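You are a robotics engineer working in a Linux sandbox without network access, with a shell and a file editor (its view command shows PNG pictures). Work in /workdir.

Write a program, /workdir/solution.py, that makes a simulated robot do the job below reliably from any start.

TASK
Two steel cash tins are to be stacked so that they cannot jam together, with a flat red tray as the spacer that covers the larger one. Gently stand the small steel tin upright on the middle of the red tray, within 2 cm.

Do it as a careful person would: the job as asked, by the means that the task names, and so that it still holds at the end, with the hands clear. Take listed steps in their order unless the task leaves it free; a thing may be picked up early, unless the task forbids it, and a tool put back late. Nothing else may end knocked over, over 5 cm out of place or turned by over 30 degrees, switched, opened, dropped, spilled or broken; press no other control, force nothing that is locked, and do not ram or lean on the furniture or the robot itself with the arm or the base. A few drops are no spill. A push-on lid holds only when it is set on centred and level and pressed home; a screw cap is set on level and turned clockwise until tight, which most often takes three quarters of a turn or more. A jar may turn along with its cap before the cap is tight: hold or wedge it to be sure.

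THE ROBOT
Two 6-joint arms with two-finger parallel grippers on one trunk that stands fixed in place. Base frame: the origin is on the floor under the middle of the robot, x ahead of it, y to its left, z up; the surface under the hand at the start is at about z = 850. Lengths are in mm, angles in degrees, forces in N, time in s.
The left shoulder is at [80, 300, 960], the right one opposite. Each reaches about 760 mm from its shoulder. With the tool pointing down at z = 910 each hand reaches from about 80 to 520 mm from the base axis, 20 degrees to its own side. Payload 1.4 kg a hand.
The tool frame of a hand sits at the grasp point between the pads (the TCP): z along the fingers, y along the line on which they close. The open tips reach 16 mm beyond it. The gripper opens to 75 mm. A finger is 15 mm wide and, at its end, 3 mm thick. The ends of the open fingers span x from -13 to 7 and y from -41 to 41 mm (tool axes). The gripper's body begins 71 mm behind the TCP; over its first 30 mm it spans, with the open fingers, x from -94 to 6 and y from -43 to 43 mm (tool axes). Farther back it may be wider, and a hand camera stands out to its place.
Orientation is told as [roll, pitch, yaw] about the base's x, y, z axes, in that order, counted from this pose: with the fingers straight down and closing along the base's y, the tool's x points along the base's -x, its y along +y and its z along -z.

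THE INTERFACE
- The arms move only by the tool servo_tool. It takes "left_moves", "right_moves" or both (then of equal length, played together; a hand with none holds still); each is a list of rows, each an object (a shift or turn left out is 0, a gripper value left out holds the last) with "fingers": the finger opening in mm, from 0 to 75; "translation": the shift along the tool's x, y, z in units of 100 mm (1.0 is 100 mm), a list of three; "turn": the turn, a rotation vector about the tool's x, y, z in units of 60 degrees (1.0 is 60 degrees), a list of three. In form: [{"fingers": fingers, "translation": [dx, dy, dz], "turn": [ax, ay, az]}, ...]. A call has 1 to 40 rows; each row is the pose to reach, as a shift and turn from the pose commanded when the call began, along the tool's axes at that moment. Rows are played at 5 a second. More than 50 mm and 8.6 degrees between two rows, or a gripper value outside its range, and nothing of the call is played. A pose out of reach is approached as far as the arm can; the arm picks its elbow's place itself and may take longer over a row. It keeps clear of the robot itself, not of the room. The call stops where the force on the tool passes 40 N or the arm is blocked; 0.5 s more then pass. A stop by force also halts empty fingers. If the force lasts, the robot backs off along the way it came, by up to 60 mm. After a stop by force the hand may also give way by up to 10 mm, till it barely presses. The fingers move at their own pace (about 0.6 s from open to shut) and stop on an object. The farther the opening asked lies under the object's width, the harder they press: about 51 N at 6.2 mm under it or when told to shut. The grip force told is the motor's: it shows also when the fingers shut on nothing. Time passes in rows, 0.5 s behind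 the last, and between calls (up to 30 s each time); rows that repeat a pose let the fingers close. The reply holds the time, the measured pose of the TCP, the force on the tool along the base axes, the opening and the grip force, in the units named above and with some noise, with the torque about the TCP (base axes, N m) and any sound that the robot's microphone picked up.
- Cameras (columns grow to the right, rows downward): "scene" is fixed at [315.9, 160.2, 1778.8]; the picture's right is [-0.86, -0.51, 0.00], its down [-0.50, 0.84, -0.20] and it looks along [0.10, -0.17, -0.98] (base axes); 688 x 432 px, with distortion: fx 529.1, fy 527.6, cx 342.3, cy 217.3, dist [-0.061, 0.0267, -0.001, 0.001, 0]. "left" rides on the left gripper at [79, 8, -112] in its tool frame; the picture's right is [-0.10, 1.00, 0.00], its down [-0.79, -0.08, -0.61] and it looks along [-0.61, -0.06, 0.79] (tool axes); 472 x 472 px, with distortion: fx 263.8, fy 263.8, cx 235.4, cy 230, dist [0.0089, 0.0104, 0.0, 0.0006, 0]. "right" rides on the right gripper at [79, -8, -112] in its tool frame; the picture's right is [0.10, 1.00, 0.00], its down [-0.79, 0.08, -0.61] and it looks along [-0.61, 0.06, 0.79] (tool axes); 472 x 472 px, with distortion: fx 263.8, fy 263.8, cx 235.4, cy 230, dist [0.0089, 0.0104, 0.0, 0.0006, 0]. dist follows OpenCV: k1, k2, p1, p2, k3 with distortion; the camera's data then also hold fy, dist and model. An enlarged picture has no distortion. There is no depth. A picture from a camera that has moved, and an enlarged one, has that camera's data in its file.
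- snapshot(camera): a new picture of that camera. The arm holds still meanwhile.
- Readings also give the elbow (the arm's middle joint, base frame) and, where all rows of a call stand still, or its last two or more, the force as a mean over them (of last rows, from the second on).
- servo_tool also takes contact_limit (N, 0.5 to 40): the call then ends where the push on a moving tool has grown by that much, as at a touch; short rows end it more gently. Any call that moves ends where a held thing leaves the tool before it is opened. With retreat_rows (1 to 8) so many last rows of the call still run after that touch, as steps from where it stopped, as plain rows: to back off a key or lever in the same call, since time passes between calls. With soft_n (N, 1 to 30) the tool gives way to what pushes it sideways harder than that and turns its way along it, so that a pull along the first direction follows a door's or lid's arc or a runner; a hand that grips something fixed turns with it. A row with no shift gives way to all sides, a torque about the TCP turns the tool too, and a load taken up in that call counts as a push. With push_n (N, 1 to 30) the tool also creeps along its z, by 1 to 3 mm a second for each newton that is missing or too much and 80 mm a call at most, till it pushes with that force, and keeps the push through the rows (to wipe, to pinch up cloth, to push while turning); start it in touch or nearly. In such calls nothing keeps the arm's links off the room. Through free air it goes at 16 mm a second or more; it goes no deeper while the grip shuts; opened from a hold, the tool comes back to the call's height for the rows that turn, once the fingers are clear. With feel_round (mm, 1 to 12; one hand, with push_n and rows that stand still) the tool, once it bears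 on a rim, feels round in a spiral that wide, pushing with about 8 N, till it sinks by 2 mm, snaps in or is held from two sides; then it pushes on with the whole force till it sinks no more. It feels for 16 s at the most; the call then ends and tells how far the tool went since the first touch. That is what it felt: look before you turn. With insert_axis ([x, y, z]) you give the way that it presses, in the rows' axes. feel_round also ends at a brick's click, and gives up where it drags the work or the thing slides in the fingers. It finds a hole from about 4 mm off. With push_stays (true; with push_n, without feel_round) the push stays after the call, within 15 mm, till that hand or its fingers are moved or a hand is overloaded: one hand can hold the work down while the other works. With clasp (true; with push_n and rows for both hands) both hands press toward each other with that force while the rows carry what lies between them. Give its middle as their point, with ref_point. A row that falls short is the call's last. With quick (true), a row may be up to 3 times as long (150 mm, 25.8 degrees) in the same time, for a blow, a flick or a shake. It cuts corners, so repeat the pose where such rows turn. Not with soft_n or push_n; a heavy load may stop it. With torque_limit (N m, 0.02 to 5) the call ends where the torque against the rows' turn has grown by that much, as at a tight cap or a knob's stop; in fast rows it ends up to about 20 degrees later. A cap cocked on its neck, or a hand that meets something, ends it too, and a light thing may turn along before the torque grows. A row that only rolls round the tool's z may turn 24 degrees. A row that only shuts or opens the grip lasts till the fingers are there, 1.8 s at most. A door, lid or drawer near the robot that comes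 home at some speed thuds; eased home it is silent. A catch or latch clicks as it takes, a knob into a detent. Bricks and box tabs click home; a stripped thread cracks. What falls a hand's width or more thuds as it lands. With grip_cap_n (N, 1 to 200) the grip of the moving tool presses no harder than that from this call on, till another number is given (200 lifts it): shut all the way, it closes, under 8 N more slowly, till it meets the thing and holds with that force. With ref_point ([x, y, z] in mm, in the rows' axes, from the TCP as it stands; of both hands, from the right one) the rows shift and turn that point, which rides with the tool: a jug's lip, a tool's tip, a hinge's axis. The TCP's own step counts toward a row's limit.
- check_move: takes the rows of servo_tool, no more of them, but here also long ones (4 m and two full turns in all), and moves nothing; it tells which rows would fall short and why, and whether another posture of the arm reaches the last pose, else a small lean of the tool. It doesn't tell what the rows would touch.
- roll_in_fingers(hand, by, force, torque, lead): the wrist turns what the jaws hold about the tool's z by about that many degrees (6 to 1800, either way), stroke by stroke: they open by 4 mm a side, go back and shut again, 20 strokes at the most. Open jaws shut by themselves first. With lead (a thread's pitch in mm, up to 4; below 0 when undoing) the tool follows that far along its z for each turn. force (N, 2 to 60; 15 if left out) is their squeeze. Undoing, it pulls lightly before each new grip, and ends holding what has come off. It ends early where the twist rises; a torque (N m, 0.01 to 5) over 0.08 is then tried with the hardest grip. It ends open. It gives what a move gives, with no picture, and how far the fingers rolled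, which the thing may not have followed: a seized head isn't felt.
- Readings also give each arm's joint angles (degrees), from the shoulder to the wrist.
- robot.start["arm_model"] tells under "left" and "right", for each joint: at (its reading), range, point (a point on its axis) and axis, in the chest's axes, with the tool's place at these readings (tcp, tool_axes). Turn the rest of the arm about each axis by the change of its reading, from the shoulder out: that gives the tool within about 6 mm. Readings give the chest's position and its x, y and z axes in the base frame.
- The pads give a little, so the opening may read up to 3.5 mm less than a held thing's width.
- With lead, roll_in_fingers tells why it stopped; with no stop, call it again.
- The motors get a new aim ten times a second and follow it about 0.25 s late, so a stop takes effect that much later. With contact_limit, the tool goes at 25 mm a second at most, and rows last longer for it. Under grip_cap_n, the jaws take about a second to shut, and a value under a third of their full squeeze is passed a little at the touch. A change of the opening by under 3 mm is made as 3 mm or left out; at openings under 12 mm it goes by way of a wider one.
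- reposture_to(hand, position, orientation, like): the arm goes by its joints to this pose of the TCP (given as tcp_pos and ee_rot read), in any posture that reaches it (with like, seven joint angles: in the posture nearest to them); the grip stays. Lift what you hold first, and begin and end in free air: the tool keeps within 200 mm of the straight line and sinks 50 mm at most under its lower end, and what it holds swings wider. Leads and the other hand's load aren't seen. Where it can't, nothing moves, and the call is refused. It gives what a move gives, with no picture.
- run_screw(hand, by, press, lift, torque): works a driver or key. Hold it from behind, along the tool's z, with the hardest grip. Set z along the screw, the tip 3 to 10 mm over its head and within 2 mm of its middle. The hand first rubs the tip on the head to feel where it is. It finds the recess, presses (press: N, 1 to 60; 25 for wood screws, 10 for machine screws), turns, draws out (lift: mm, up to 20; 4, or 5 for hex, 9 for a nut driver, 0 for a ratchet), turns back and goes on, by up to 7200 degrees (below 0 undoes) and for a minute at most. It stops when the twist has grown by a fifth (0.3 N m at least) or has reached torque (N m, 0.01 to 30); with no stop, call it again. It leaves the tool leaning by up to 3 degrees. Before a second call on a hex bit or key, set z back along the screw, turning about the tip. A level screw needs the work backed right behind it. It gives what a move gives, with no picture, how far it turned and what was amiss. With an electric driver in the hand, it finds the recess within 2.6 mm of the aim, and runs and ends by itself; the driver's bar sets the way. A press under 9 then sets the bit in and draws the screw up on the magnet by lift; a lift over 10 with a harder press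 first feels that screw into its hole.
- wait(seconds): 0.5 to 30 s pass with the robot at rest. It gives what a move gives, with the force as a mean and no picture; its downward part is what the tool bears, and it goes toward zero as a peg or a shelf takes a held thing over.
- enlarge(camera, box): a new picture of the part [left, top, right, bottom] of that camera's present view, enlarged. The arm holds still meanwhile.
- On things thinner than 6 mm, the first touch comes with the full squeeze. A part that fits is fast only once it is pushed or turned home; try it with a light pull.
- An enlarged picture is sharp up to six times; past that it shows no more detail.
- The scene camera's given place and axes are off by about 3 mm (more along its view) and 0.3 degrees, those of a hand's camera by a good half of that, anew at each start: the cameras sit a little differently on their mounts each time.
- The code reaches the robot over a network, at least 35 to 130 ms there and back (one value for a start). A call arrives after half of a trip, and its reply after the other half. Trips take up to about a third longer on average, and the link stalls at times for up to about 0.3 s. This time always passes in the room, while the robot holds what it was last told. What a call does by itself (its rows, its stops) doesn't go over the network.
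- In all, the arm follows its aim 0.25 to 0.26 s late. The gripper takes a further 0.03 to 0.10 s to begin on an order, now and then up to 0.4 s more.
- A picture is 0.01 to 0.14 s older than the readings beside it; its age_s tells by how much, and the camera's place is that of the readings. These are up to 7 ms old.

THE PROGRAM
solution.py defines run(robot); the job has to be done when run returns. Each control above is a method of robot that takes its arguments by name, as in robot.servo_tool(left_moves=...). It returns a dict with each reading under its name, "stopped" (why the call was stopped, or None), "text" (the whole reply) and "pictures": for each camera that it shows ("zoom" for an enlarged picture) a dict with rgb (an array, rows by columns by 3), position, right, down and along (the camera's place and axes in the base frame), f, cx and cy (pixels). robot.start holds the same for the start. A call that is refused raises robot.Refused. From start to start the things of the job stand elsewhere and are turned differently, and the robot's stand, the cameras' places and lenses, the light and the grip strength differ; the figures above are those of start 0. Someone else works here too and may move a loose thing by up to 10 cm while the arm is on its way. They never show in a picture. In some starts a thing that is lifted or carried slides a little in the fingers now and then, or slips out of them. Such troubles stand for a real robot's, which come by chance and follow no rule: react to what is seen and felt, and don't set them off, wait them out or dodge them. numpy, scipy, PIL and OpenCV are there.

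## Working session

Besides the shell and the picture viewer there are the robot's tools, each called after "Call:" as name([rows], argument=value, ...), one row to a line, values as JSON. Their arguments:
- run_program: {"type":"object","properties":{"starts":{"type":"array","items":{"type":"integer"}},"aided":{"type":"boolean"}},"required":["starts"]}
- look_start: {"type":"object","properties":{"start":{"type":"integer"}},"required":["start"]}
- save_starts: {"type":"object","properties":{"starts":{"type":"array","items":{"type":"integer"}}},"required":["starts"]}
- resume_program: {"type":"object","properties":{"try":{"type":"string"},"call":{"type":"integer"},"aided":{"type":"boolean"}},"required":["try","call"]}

Start 0 reads:
time: 0.0
left_tcp_pos: [398.2, 300.5, 885.6]
left_ee_rot: [-0.5, -0.4, 0.0]
left_force: [-0.2, -0.2, -0.5]
left_ft_torque: [0.0, 0.0, 0.01]
left_width: 75.1
left_grasp_force: 0.1
left_joint angles: [-0.3, 26.6, 0.0, 93.2, 59.8, 89.5, -0.3]
left_elbow: [198.0, 300.9, 1195.9]
right_tcp_pos: [397.7, -297.4, 884.4]
right_ee_rot: [0.5, -0.2, 0.6]
right_force: [1.3, 0.7, 0.2]
right_ft_torque: [0.01, -0.02, 0.02]
right_width: 75.1
right_grasp_force: 0.1
right_joint angles: [0.3, 26.8, 0.0, 93.2, 59.8, 89.5, -0.3]
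right_elbow: [199.2, -299.0, 1196.2]
chest position: [0.2, 0.2, 960.0]
chest axes: [[1.0, 0.0, 0.0], [0.0, 1.0, 0.0], [0.0, 0.0, 1.0]]
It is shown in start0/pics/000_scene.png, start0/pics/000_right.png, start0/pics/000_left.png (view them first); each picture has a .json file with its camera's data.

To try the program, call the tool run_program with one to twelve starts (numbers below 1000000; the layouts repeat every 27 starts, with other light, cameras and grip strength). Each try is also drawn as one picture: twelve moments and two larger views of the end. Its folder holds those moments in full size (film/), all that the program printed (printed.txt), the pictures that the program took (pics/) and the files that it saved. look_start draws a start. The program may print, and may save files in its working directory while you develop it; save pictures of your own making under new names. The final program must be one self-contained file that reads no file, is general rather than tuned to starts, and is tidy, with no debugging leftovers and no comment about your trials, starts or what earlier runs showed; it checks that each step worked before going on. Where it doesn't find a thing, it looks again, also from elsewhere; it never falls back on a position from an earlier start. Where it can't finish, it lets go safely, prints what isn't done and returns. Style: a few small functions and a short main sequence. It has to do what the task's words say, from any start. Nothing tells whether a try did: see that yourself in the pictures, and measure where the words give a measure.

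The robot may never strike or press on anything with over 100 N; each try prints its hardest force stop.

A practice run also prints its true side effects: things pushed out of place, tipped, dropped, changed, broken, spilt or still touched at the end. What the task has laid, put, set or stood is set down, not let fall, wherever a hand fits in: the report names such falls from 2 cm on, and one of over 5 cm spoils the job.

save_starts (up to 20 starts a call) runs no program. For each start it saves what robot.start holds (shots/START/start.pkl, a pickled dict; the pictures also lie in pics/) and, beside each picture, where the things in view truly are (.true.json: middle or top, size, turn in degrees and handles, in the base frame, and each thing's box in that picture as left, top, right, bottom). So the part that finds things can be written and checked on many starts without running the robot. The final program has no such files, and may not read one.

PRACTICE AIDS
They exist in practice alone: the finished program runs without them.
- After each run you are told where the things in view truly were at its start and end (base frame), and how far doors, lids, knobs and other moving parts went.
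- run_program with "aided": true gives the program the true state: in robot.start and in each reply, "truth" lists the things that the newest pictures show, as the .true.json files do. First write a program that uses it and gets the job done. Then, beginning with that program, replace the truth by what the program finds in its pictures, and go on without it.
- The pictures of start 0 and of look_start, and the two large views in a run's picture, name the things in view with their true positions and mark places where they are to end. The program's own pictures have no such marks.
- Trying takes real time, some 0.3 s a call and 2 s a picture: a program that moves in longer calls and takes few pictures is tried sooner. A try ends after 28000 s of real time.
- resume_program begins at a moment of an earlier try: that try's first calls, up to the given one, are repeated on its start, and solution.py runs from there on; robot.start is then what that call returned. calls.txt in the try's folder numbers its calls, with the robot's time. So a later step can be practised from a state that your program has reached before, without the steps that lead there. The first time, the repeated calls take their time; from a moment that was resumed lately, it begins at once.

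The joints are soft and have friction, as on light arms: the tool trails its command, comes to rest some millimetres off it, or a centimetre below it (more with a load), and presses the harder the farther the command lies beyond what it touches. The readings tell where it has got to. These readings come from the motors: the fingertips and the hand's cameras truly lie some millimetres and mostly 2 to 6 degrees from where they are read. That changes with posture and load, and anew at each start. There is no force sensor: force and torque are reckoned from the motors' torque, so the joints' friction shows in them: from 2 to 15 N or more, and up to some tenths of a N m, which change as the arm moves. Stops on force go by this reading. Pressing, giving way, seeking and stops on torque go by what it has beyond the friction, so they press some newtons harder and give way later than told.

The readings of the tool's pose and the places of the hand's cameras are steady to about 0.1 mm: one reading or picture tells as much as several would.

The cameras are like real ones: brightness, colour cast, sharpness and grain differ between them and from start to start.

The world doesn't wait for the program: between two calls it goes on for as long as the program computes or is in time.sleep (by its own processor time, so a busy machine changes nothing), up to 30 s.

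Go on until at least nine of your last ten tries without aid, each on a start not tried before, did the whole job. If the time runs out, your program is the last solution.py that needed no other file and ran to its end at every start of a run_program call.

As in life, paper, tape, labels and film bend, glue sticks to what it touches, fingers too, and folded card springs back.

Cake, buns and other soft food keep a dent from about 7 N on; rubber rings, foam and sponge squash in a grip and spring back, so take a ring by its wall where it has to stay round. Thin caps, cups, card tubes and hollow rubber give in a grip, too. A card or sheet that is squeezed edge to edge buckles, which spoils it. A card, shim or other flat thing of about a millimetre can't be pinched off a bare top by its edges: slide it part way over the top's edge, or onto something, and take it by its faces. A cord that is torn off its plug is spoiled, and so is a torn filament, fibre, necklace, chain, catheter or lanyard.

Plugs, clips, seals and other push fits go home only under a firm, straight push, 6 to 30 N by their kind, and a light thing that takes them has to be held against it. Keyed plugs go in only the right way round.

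```bash
cd /workdir; ls -laR . | head -50; for f in start0/pics/*.json; do echo $f; cat $f; echo; done
```

```text
.:
total 16
drwxr-xr-x  4 agent agent 4096 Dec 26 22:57 .
drwxr-xr-x 22 root  root  4096 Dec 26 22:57 ..
drwxr-xr-x  2 agent agent 4096 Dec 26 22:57 pics
drwxr-xr-x  3 agent agent 4096 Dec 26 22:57 start0

./pics:
total 8
drwxr-xr-x 2 agent agent 4096 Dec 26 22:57 .
drwxr-xr-x 4 agent agent 4096 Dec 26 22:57 ..

./start0:
total 12
drwxr-xr-x 3 agent agent 4096 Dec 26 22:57 .
drwxr-xr-x 4 agent agent 4096 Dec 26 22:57 ..
drwxr-xr-x 2 agent agent 4096 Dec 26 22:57 pics

./start0/pics:
total 1008
drwxr-xr-x 2 agent agent   4096 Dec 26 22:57 .
drwxr-xr-x 3 agent agent   4096 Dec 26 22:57 ..
-rw-r--r-- 1 agent agent    271 Jan  1  1970 000_left.json
-rw-r--r-- 1 agent agent 255430 Jan  1  1970 000_left.png
-rw-r--r-- 1 agent agent    270 Jan  1  1970 000_right.json
-rw-r--r-- 1 agent agent 275507 Jan  1  1970 000_right.png
-rw-r--r-- 1 agent agent    272 Jan  1  1970 000_scene.json
-rw-r--r-- 1 agent agent 473694 Jan  1  1970 000_scene.png
start0/pics/000_left.json
{"position": [318.5, 310.0, 998.9], "right": [0.0984, 0.9951, -0.0085], "down": [0.7839, -0.0722, 0.6167], "along": [0.6131, -0.0673, -0.7872], "f": 263.8, "cx": 235.4, "cy": 230.0, "fy": 263.8, "dist": [0.0089, 0.0104, 0.0, 0.0006, 0], "model": "radial", "age_s": 0.049}
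start0/pics/000_right.json
{"position": [318.8, -306.2, 996.0], "right": [-0.1081, 0.9941, 0.0077], "down": [0.7854, 0.0806, 0.6137], "along": [0.6095, 0.0723, -0.7895], "f": 263.8, "cx": 235.4, "cy": 230.0, "fy": 263.8, "dist": [0.0089, 0.0104, 0.0, 0.0006, 0], "model": "radial", "age_s": 0.037}
start0/pics/000_scene.json
{"position": [315.9, 160.2, 1778.8], "right": [-0.8608, -0.509, 0.0], "down": [-0.4986, 0.8431, -0.2013], "along": [0.1024, -0.1732, -0.9795], "f": 529.1, "cx": 342.3, "cy": 217.3, "fy": 527.6, "dist": [-0.061, 0.0267, -0.001, 0.001, 0], "model": "radial", "age_s": 0.023}
```

View /workdir/start0/pics/000_scene.png

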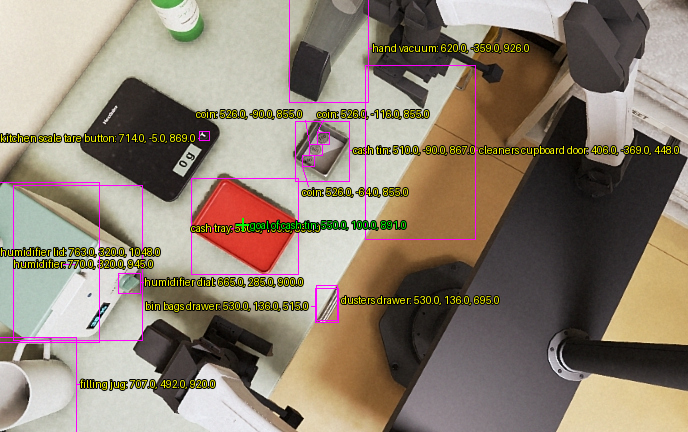

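View /workdir/start0/pics/000_right.png

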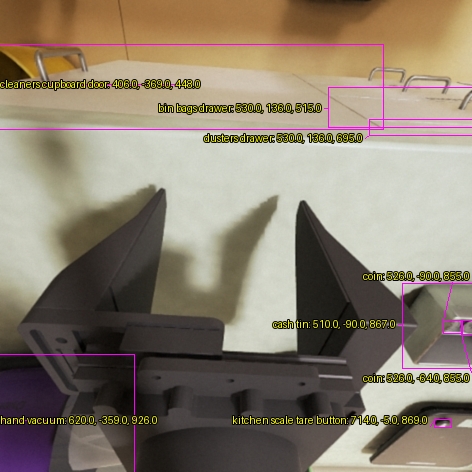

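View /workdir/start0/pics/000_left.png

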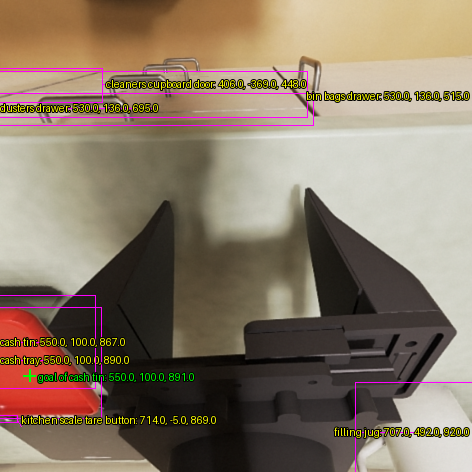

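Call:
save_starts(starts=[0,1,2,3,4,5,6,7,8,9,10,11,12,13,14,15,16,17,18,19])

```text
shots/0: start.pkl, pics/000_scene.true.json, pics/000_right.true.json, pics/000_left.true.json
shots/1: start.pkl, pics/000_scene.true.json, pics/000_right.true.json, pics/000_left.true.json
shots/2: start.pkl, pics/000_scene.true.json, pics/000_right.true.json, pics/000_left.true.json
shots/3: start.pkl, pics/000_scene.true.json, pics/000_right.true.json, pics/000_left.true.json
shots/4: start.pkl, pics/000_scene.true.json, pics/000_right.true.json, pics/000_left.true.json
shots/5: start.pkl, pics/000_scene.true.json, pics/000_right.true.json, pics/000_left.true.json
shots/6: start.pkl, pics/000_scene.true.json, pics/000_right.true.json, pics/000_left.true.json
shots/7: start.pkl, pics/000_scene.true.json, pics/000_right.true.json, pics/000_left.true.json
shots/8: start.pkl, pics/000_scene.true.json, pics/000_right.true.json, pics/000_left.true.json
shots/9: start.pkl, pics/000_scene.true.json, pics/000_right.true.json, pics/000_left.true.json
shots/10: start.pkl, pics/000_scene.true.json, pics/000_right.true.json, pics/000_left.true.json
shots/11: start.pkl, pics/000_scene.true.json, pics/000_right.true.json, pics/000_left.true.json
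shots/12: start.pkl, pics/000_scene.true.json, pics/000_right.true.json, pics/000_left.true.json
shots/13: start.pkl, pics/000_scene.true.json, pics/000_right.true.json, pics/000_left.true.json
shots/14: start.pkl, pics/000_scene.true.json, pics/000_right.true.json, pics/000_left.true.json
shots/15: start.pkl, pics/000_scene.true.json, pics/000_right.true.json, pics/000_left.true.json
shots/16: start.pkl, pics/000_scene.true.json, pics/000_right.true.json, pics/000_left.true.json
shots/17: start.pkl, pics/000_scene.true.json, pics/000_right.true.json, pics/000_left.true.json
shots/18: start.pkl, pics/000_scene.true.json, pics/000_right.true.json, pics/000_left.true.json
shots/19: start.pkl, pics/000_scene.true.json, pics/000_right.true.json, pics/000_left.true.json
```

```bash
cd /workdir; ls -R shots/0; cat shots/0/pics/000_scene.true.json; echo; python3 -c "
import pickle
s=pickle.load(open('shots/0/start.pkl','rb'))
for k,v in s.items():
    if k=='pictures':
        for c,p in v.items(): print(c,{a:(b.shape if a=='rgb' else b) for a,b in p.items()})
    else: print(k,repr(v))
"; python3 --version; nproc; python3 -c "import cv2,scipy,numpy;print(cv2.__version__,scipy.__version__,numpy.__version__)"; pip list 2>/dev/null
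```

```text
shots/0:
pics
start.pkl

shots/0/pics:
000_left.json
000_left.png
000_left.true.json
000_right.json
000_right.png
000_right.true.json
000_scene.json
000_scene.png
000_scene.true.json
{"time_s": 0.0, "things": [{"name": "cash tin", "centre": [510.0, -90.0, 867.0], "size": [84.0, 68.0, 34.0], "yaw": -90.0, "tilt": 0, "foot_top_z": [850.0, 884.0], "box": [295, 121, 349, 181]}, {"name": "cash tray", "centre": [550.0, 100.0, 890.0], "size": [160.0, 110.0, 12.0], "yaw": 0.0, "tilt": 0, "foot_top_z": [884.0, 896.0], "box": [191, 178, 298, 274]}, {"name": "coin", "centre": [526.0, -116.0, 855.0], "size": [23.0, 23.0, 2.0], "yaw": -118.0, "tilt": 0, "foot_top_z": [854.0, 856.0], "box": [317, 132, 329, 144]}, {"name": "coin", "centre": [526.0, -90.0, 855.0], "size": [23.0, 23.0, 2.0], "yaw": 8.0, "tilt": 0, "foot_top_z": [854.0, 856.0], "box": [309, 144, 322, 155]}, {"name": "hand vacuum", "centre": [620.0, -359.0, 926.0], "size": [381.0, 104.0, 154.0], "yaw": -85.0, "tilt": 1, "foot_top_z": [846.0, 1006.0], "handles": [[631.0, -482.0, 988.0]], "box": [289, -6, 368, 102]}, {"name": "cash tin", "centre": [550.0, 100.0, 867.0], "size": [101.0, 102.0, 34.0], "yaw": -90.0, "tilt": 0, "foot_top_z": [850.0, 884.0]}, {"name": "coin", "centre": [526.0, -64.0, 855.0], "size": [23.0, 23.0, 2.0], "yaw": -136.0, "tilt": 0, "foot_top_z": [854.0, 856.0], "box": [302, 155, 314, 166]}, {"name": "humidifier dial", "centre": [665.0, 285.0, 900.0], "handles": [[659.0, 285.0, 900.0]], "moves": "turns", "axis": [1.0, 0.0, 0.0], "pivot": [675.0, 285.0, 900.0], "now": 0.0, "shut_open": [0.0, 120.0], "box": [118, 273, 140, 293]}, {"name": "dusters drawer", "centre": [530.0, 136.0, 695.0], "handles": [[372.0, 136.0, 702.0]], "moves": "slides", "axis": [-1.0, 0.0, 0.0], "now": 0.0, "shut_open":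 [0.0, 336.0], "box": [316, 285, 337, 320]}, {"name": "filling jug", "centre": [707.0, 492.0, 920.0], "size": [138.0, 100.0, 140.0], "yaw": 110.0, "tilt": 0, "foot_top_z": [850.0, 990.0], "box": [-7, 337, 76, 433]}, {"name": "humidifier", "centre": [770.0, 320.0, 945.0], "size": [170.0, 190.0, 190.0], "yaw": -90.0, "tilt": 0, "foot_top_z": [850.0, 1040.0], "box": [13, 185, 142, 340]}, {"name": "humidifier lid", "centre": [763.0, 320.0, 1048.0], "handles": [[668.0, 320.0, 1049.0]], "moves": "turns", "axis": [0.0, 1.0, 0.0], "pivot": [855.0, 320.0, 1054.0], "now": -0.0, "shut_open": [0.0, 100.0], "box": [-7, 182, 99, 342]}, {"name": "bin bags drawer", "centre": [530.0, 136.0, 515.0], "handles": [[372.0, 136.0, 522.0]], "moves": "slides", "axis": [-1.0, 0.0, 0.0], "now": 0.0, "shut_open": [0.0, 336.0], "box": [315, 288, 338, 322]}, {"name": "kitchen scale tare button", "centre": [714.0, -5.0, 869.0], "handles": [[714.0, -5.0, 871.0]], "moves": "slides", "axis": [0.0, 0.0, -1.0], "now": -0.0, "shut_open": [0.0, 2.0], "box": [199, 131, 209, 140]}, {"name": "cleaners cupboard door", "centre": [406.0, -369.0, 448.0], "handles": [[364.0, -588.0, 448.0]], "moves": "turns", "axis": [0.0, 0.0, -1.0], "pivot": [398.0, -118.0, 0.0], "now": 0.0, "shut_open": [0.0, 100.0], "box": [365, 65, 475, 239]}]}
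stopped None
text 'time: 0.0\nleft_tcp_pos: [398.2, 300.5, 885.6]\nleft_ee_rot: [-0.5, -0.4, 0.0]\nleft_force: [-0.2, -0.2, -0.5]\nleft_ft_torque: [0.0, 0.0, 0.01]\nleft_width: 75.1\nleft_grasp_force: 0.1\nleft_joint angles: [-0.3, 26.6, 0.0, 93.2, 59.8, 89.5, -0.3]\nleft_elbow: [198.0, 300.9, 1195.9]\nright_tcp_pos: [397.7, -297.4, 884.4]\nright_ee_rot: [0.5, -0.2, 0.6]\nright_force: [1.3, 0.7, 0.2]\nright_ft_torque: [0.01, -0.02, 0.02]\nright_width: 75.1\nright_grasp_force: 0.1\nright_joint angles: [0.3, 26.8, 0.0, 93.2, 59.8, 89.5, -0.3]\nright_elbow: [199.2, -299.0, 1196.2]\nchest position: [0.2, 0.2, 960.0]\nchest axes: [[1.0, 0.0, 0.0], [0.0, 1.0, 0.0], [0.0, 0.0, 1.0]]'
time 0.0
left_tcp_pos [398.2, 300.5, 885.6]
left_ee_rot [-0.5, -0.4, 0.0]
left_force [-0.2, -0.2, -0.5]
left_ft_torque [0.0, 0.0, 0.01]
left_width 75.1
left_grasp_force 0.1
left_joint angles [-0.3, 26.6, 0.0, 93.2, 59.8, 89.5, -0.3]
left_elbow [198.0, 300.9, 1195.9]
right_tcp_pos [397.7, -297.4, 884.4]
right_ee_rot [0.5, -0.2, 0.6]
right_force [1.3, 0.7, 0.2]
right_ft_torque [0.01, -0.02, 0.02]
right_width 75.1
right_grasp_force 0.1
right_joint angles [0.3, 26.8, 0.0, 93.2, 59.8, 89.5, -0.3]
right_elbow [199.2, -299.0, 1196.2]
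chest position [0.2, 0.2, 960.0]
chest axes [[1.0, 0.0, 0.0], [0.0, 1.0, 0.0], [0.0, 0.0, 1.0]]
scene {'position': array([ 315.9,  160.2, 1778.8]), 'right': array([-0.8608, -0.509 ,  0.    ]), 'down': array([-0.4986,  0.8431, -0.2013]), 'along': array([ 0.1024, -0.1732, -0.9795]), 'f': 529.1, 'cx': 342.3, 'cy': 217.3, 'fy': 527.6, 'dist': array([-0.061 ,  0.0267, -0.001 ,  0.001 ,  0.    ]), 'model': 'radial', 'age_s': 0.023, 'rgb': (432, 688, 3)}
right {'position': array([ 318.8, -306.2,  996. ]), 'right': array([-0.1081,  0.9941,  0.0077]), 'down': array([0.7854, 0.0806, 0.6137]), 'along': array([ 0.6095,  0.0723, -0.7895]), 'f': 263.8, 'cx': 235.4, 'cy': 230.0, 'fy': 263.8, 'dist': array([0.0089, 0.0104, 0.    , 0.0006, 0.    ]), 'model': 'radial', 'age_s': 0.037, 'rgb': (472, 472, 3)}
left {'position': array([318.5, 310. , 998.9]), 'right': array([ 0.0984,  0.9951, -0.0085]), 'down': array([ 0.7839, -0.0722,  0.6167]), 'along': array([ 0.6131, -0.0673, -0.7872]), 'f': 263.8, 'cx': 235.4, 'cy': 230.0, 'fy': 263.8, 'dist': array([0.0089, 0.0104, 0.    , 0.0006, 0.    ]), 'model': 'radial', 'age_s': 0.049, 'rgb': (472, 472, 3)}
arm_model {'left': {'at': [-0.26, 26.6, 0.0, 93.24, 59.77, 89.48, -0.3], 'range': [[-148.0, 173.0], [-88.0, 118.0], [0.0, 0.0], [2.0, 175.0], [-88.0, 88.0], [2.0, 178.0], [-118.0, 118.0]], 'point': [[60.0, 300.0, -40.9], [80.0, 300.1, 0.0], [80.0, 300.1, 0.0], [198.2, 300.6, 236.0], [440.6, 301.7, 166.2], [480.6, 301.9, 92.5], [441.3, 301.4, 56.9]], 'axis': [[0.0, 0.0, -1.0], [-0.0046, 1.0, 0.0], [0.0, 0.0, 0.0], [-0.0046, 1.0, 0.0], [-0.0046, 1.0, 0.0], [1.0, 0.0046, 0.0068], [-0.0068, 0.009, 0.9999]], 'slides': [False, False, False, False, False, False, False], 'tcp': [398.2, 300.3, -74.4], 'tool_axes': [[-1.0, 0.0006, -0.0069], [0.0007, 1.0, -0.009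], [0.0068, -0.009, -0.9999]]}, 'right': {'at': [0.29, 26.81, 0.0, 93.25, 59.78, 89.54, -0.34], 'range': [[-148.0, 173.0], [-88.0, 118.0], [0.0, 0.0], [2.0, 175.0], [-88.0, 88.0], [2.0, 178.0], [-118.0, 118.0]], 'point': [[60.0, -300.0, -40.9], [80.0, -299.9, 0.0], [80.0, -299.9, 0.0], [199.1, -299.3, 235.6], [441.2, -298.0, 164.8], [480.9, -297.8, 90.9], [441.5, -297.8, 55.5]], 'axis': [[0.0, 0.0, 1.0], [-0.0051, 1.0, 0.0], [0.0, 0.0, 0.0], [-0.0051, 1.0, 0.0], [-0.0051, 1.0, 0.0], [-1.0, -0.0051, -0.0028], [0.0028, 0.008, -1.0]], 'slides': [False, False, False, False, False, False, False], 'tcp': [397.8, -297.2, -75.6], 'tool_axes': [[-0.9999, -0.011, -0.0029], [-0.011, 0.9999, 0.008], [0.0028, 0.008, -1.0]]}}
Python 3.13.15
2
4.12.0 1.16.1 2.3.5
```

Call:
save_starts(starts=[20,21,22,23,24,25,26])

```text
shots/20: start.pkl, pics/000_scene.true.json, pics/000_right.true.json, pics/000_left.true.json
shots/21: start.pkl, pics/000_scene.true.json, pics/000_right.true.json, pics/000_left.true.json
shots/22: start.pkl, pics/000_scene.true.json, pics/000_right.true.json, pics/000_left.true.json
shots/23: start.pkl, pics/000_scene.true.json, pics/000_right.true.json, pics/000_left.true.json
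shots/24: start.pkl, pics/000_scene.true.json, pics/000_right.true.json, pics/000_left.true.json
shots/25: start.pkl, pics/000_scene.true.json, pics/000_right.true.json, pics/000_left.true.json
shots/26: start.pkl, pics/000_scene.true.json, pics/000_right.true.json, pics/000_left.true.json
```

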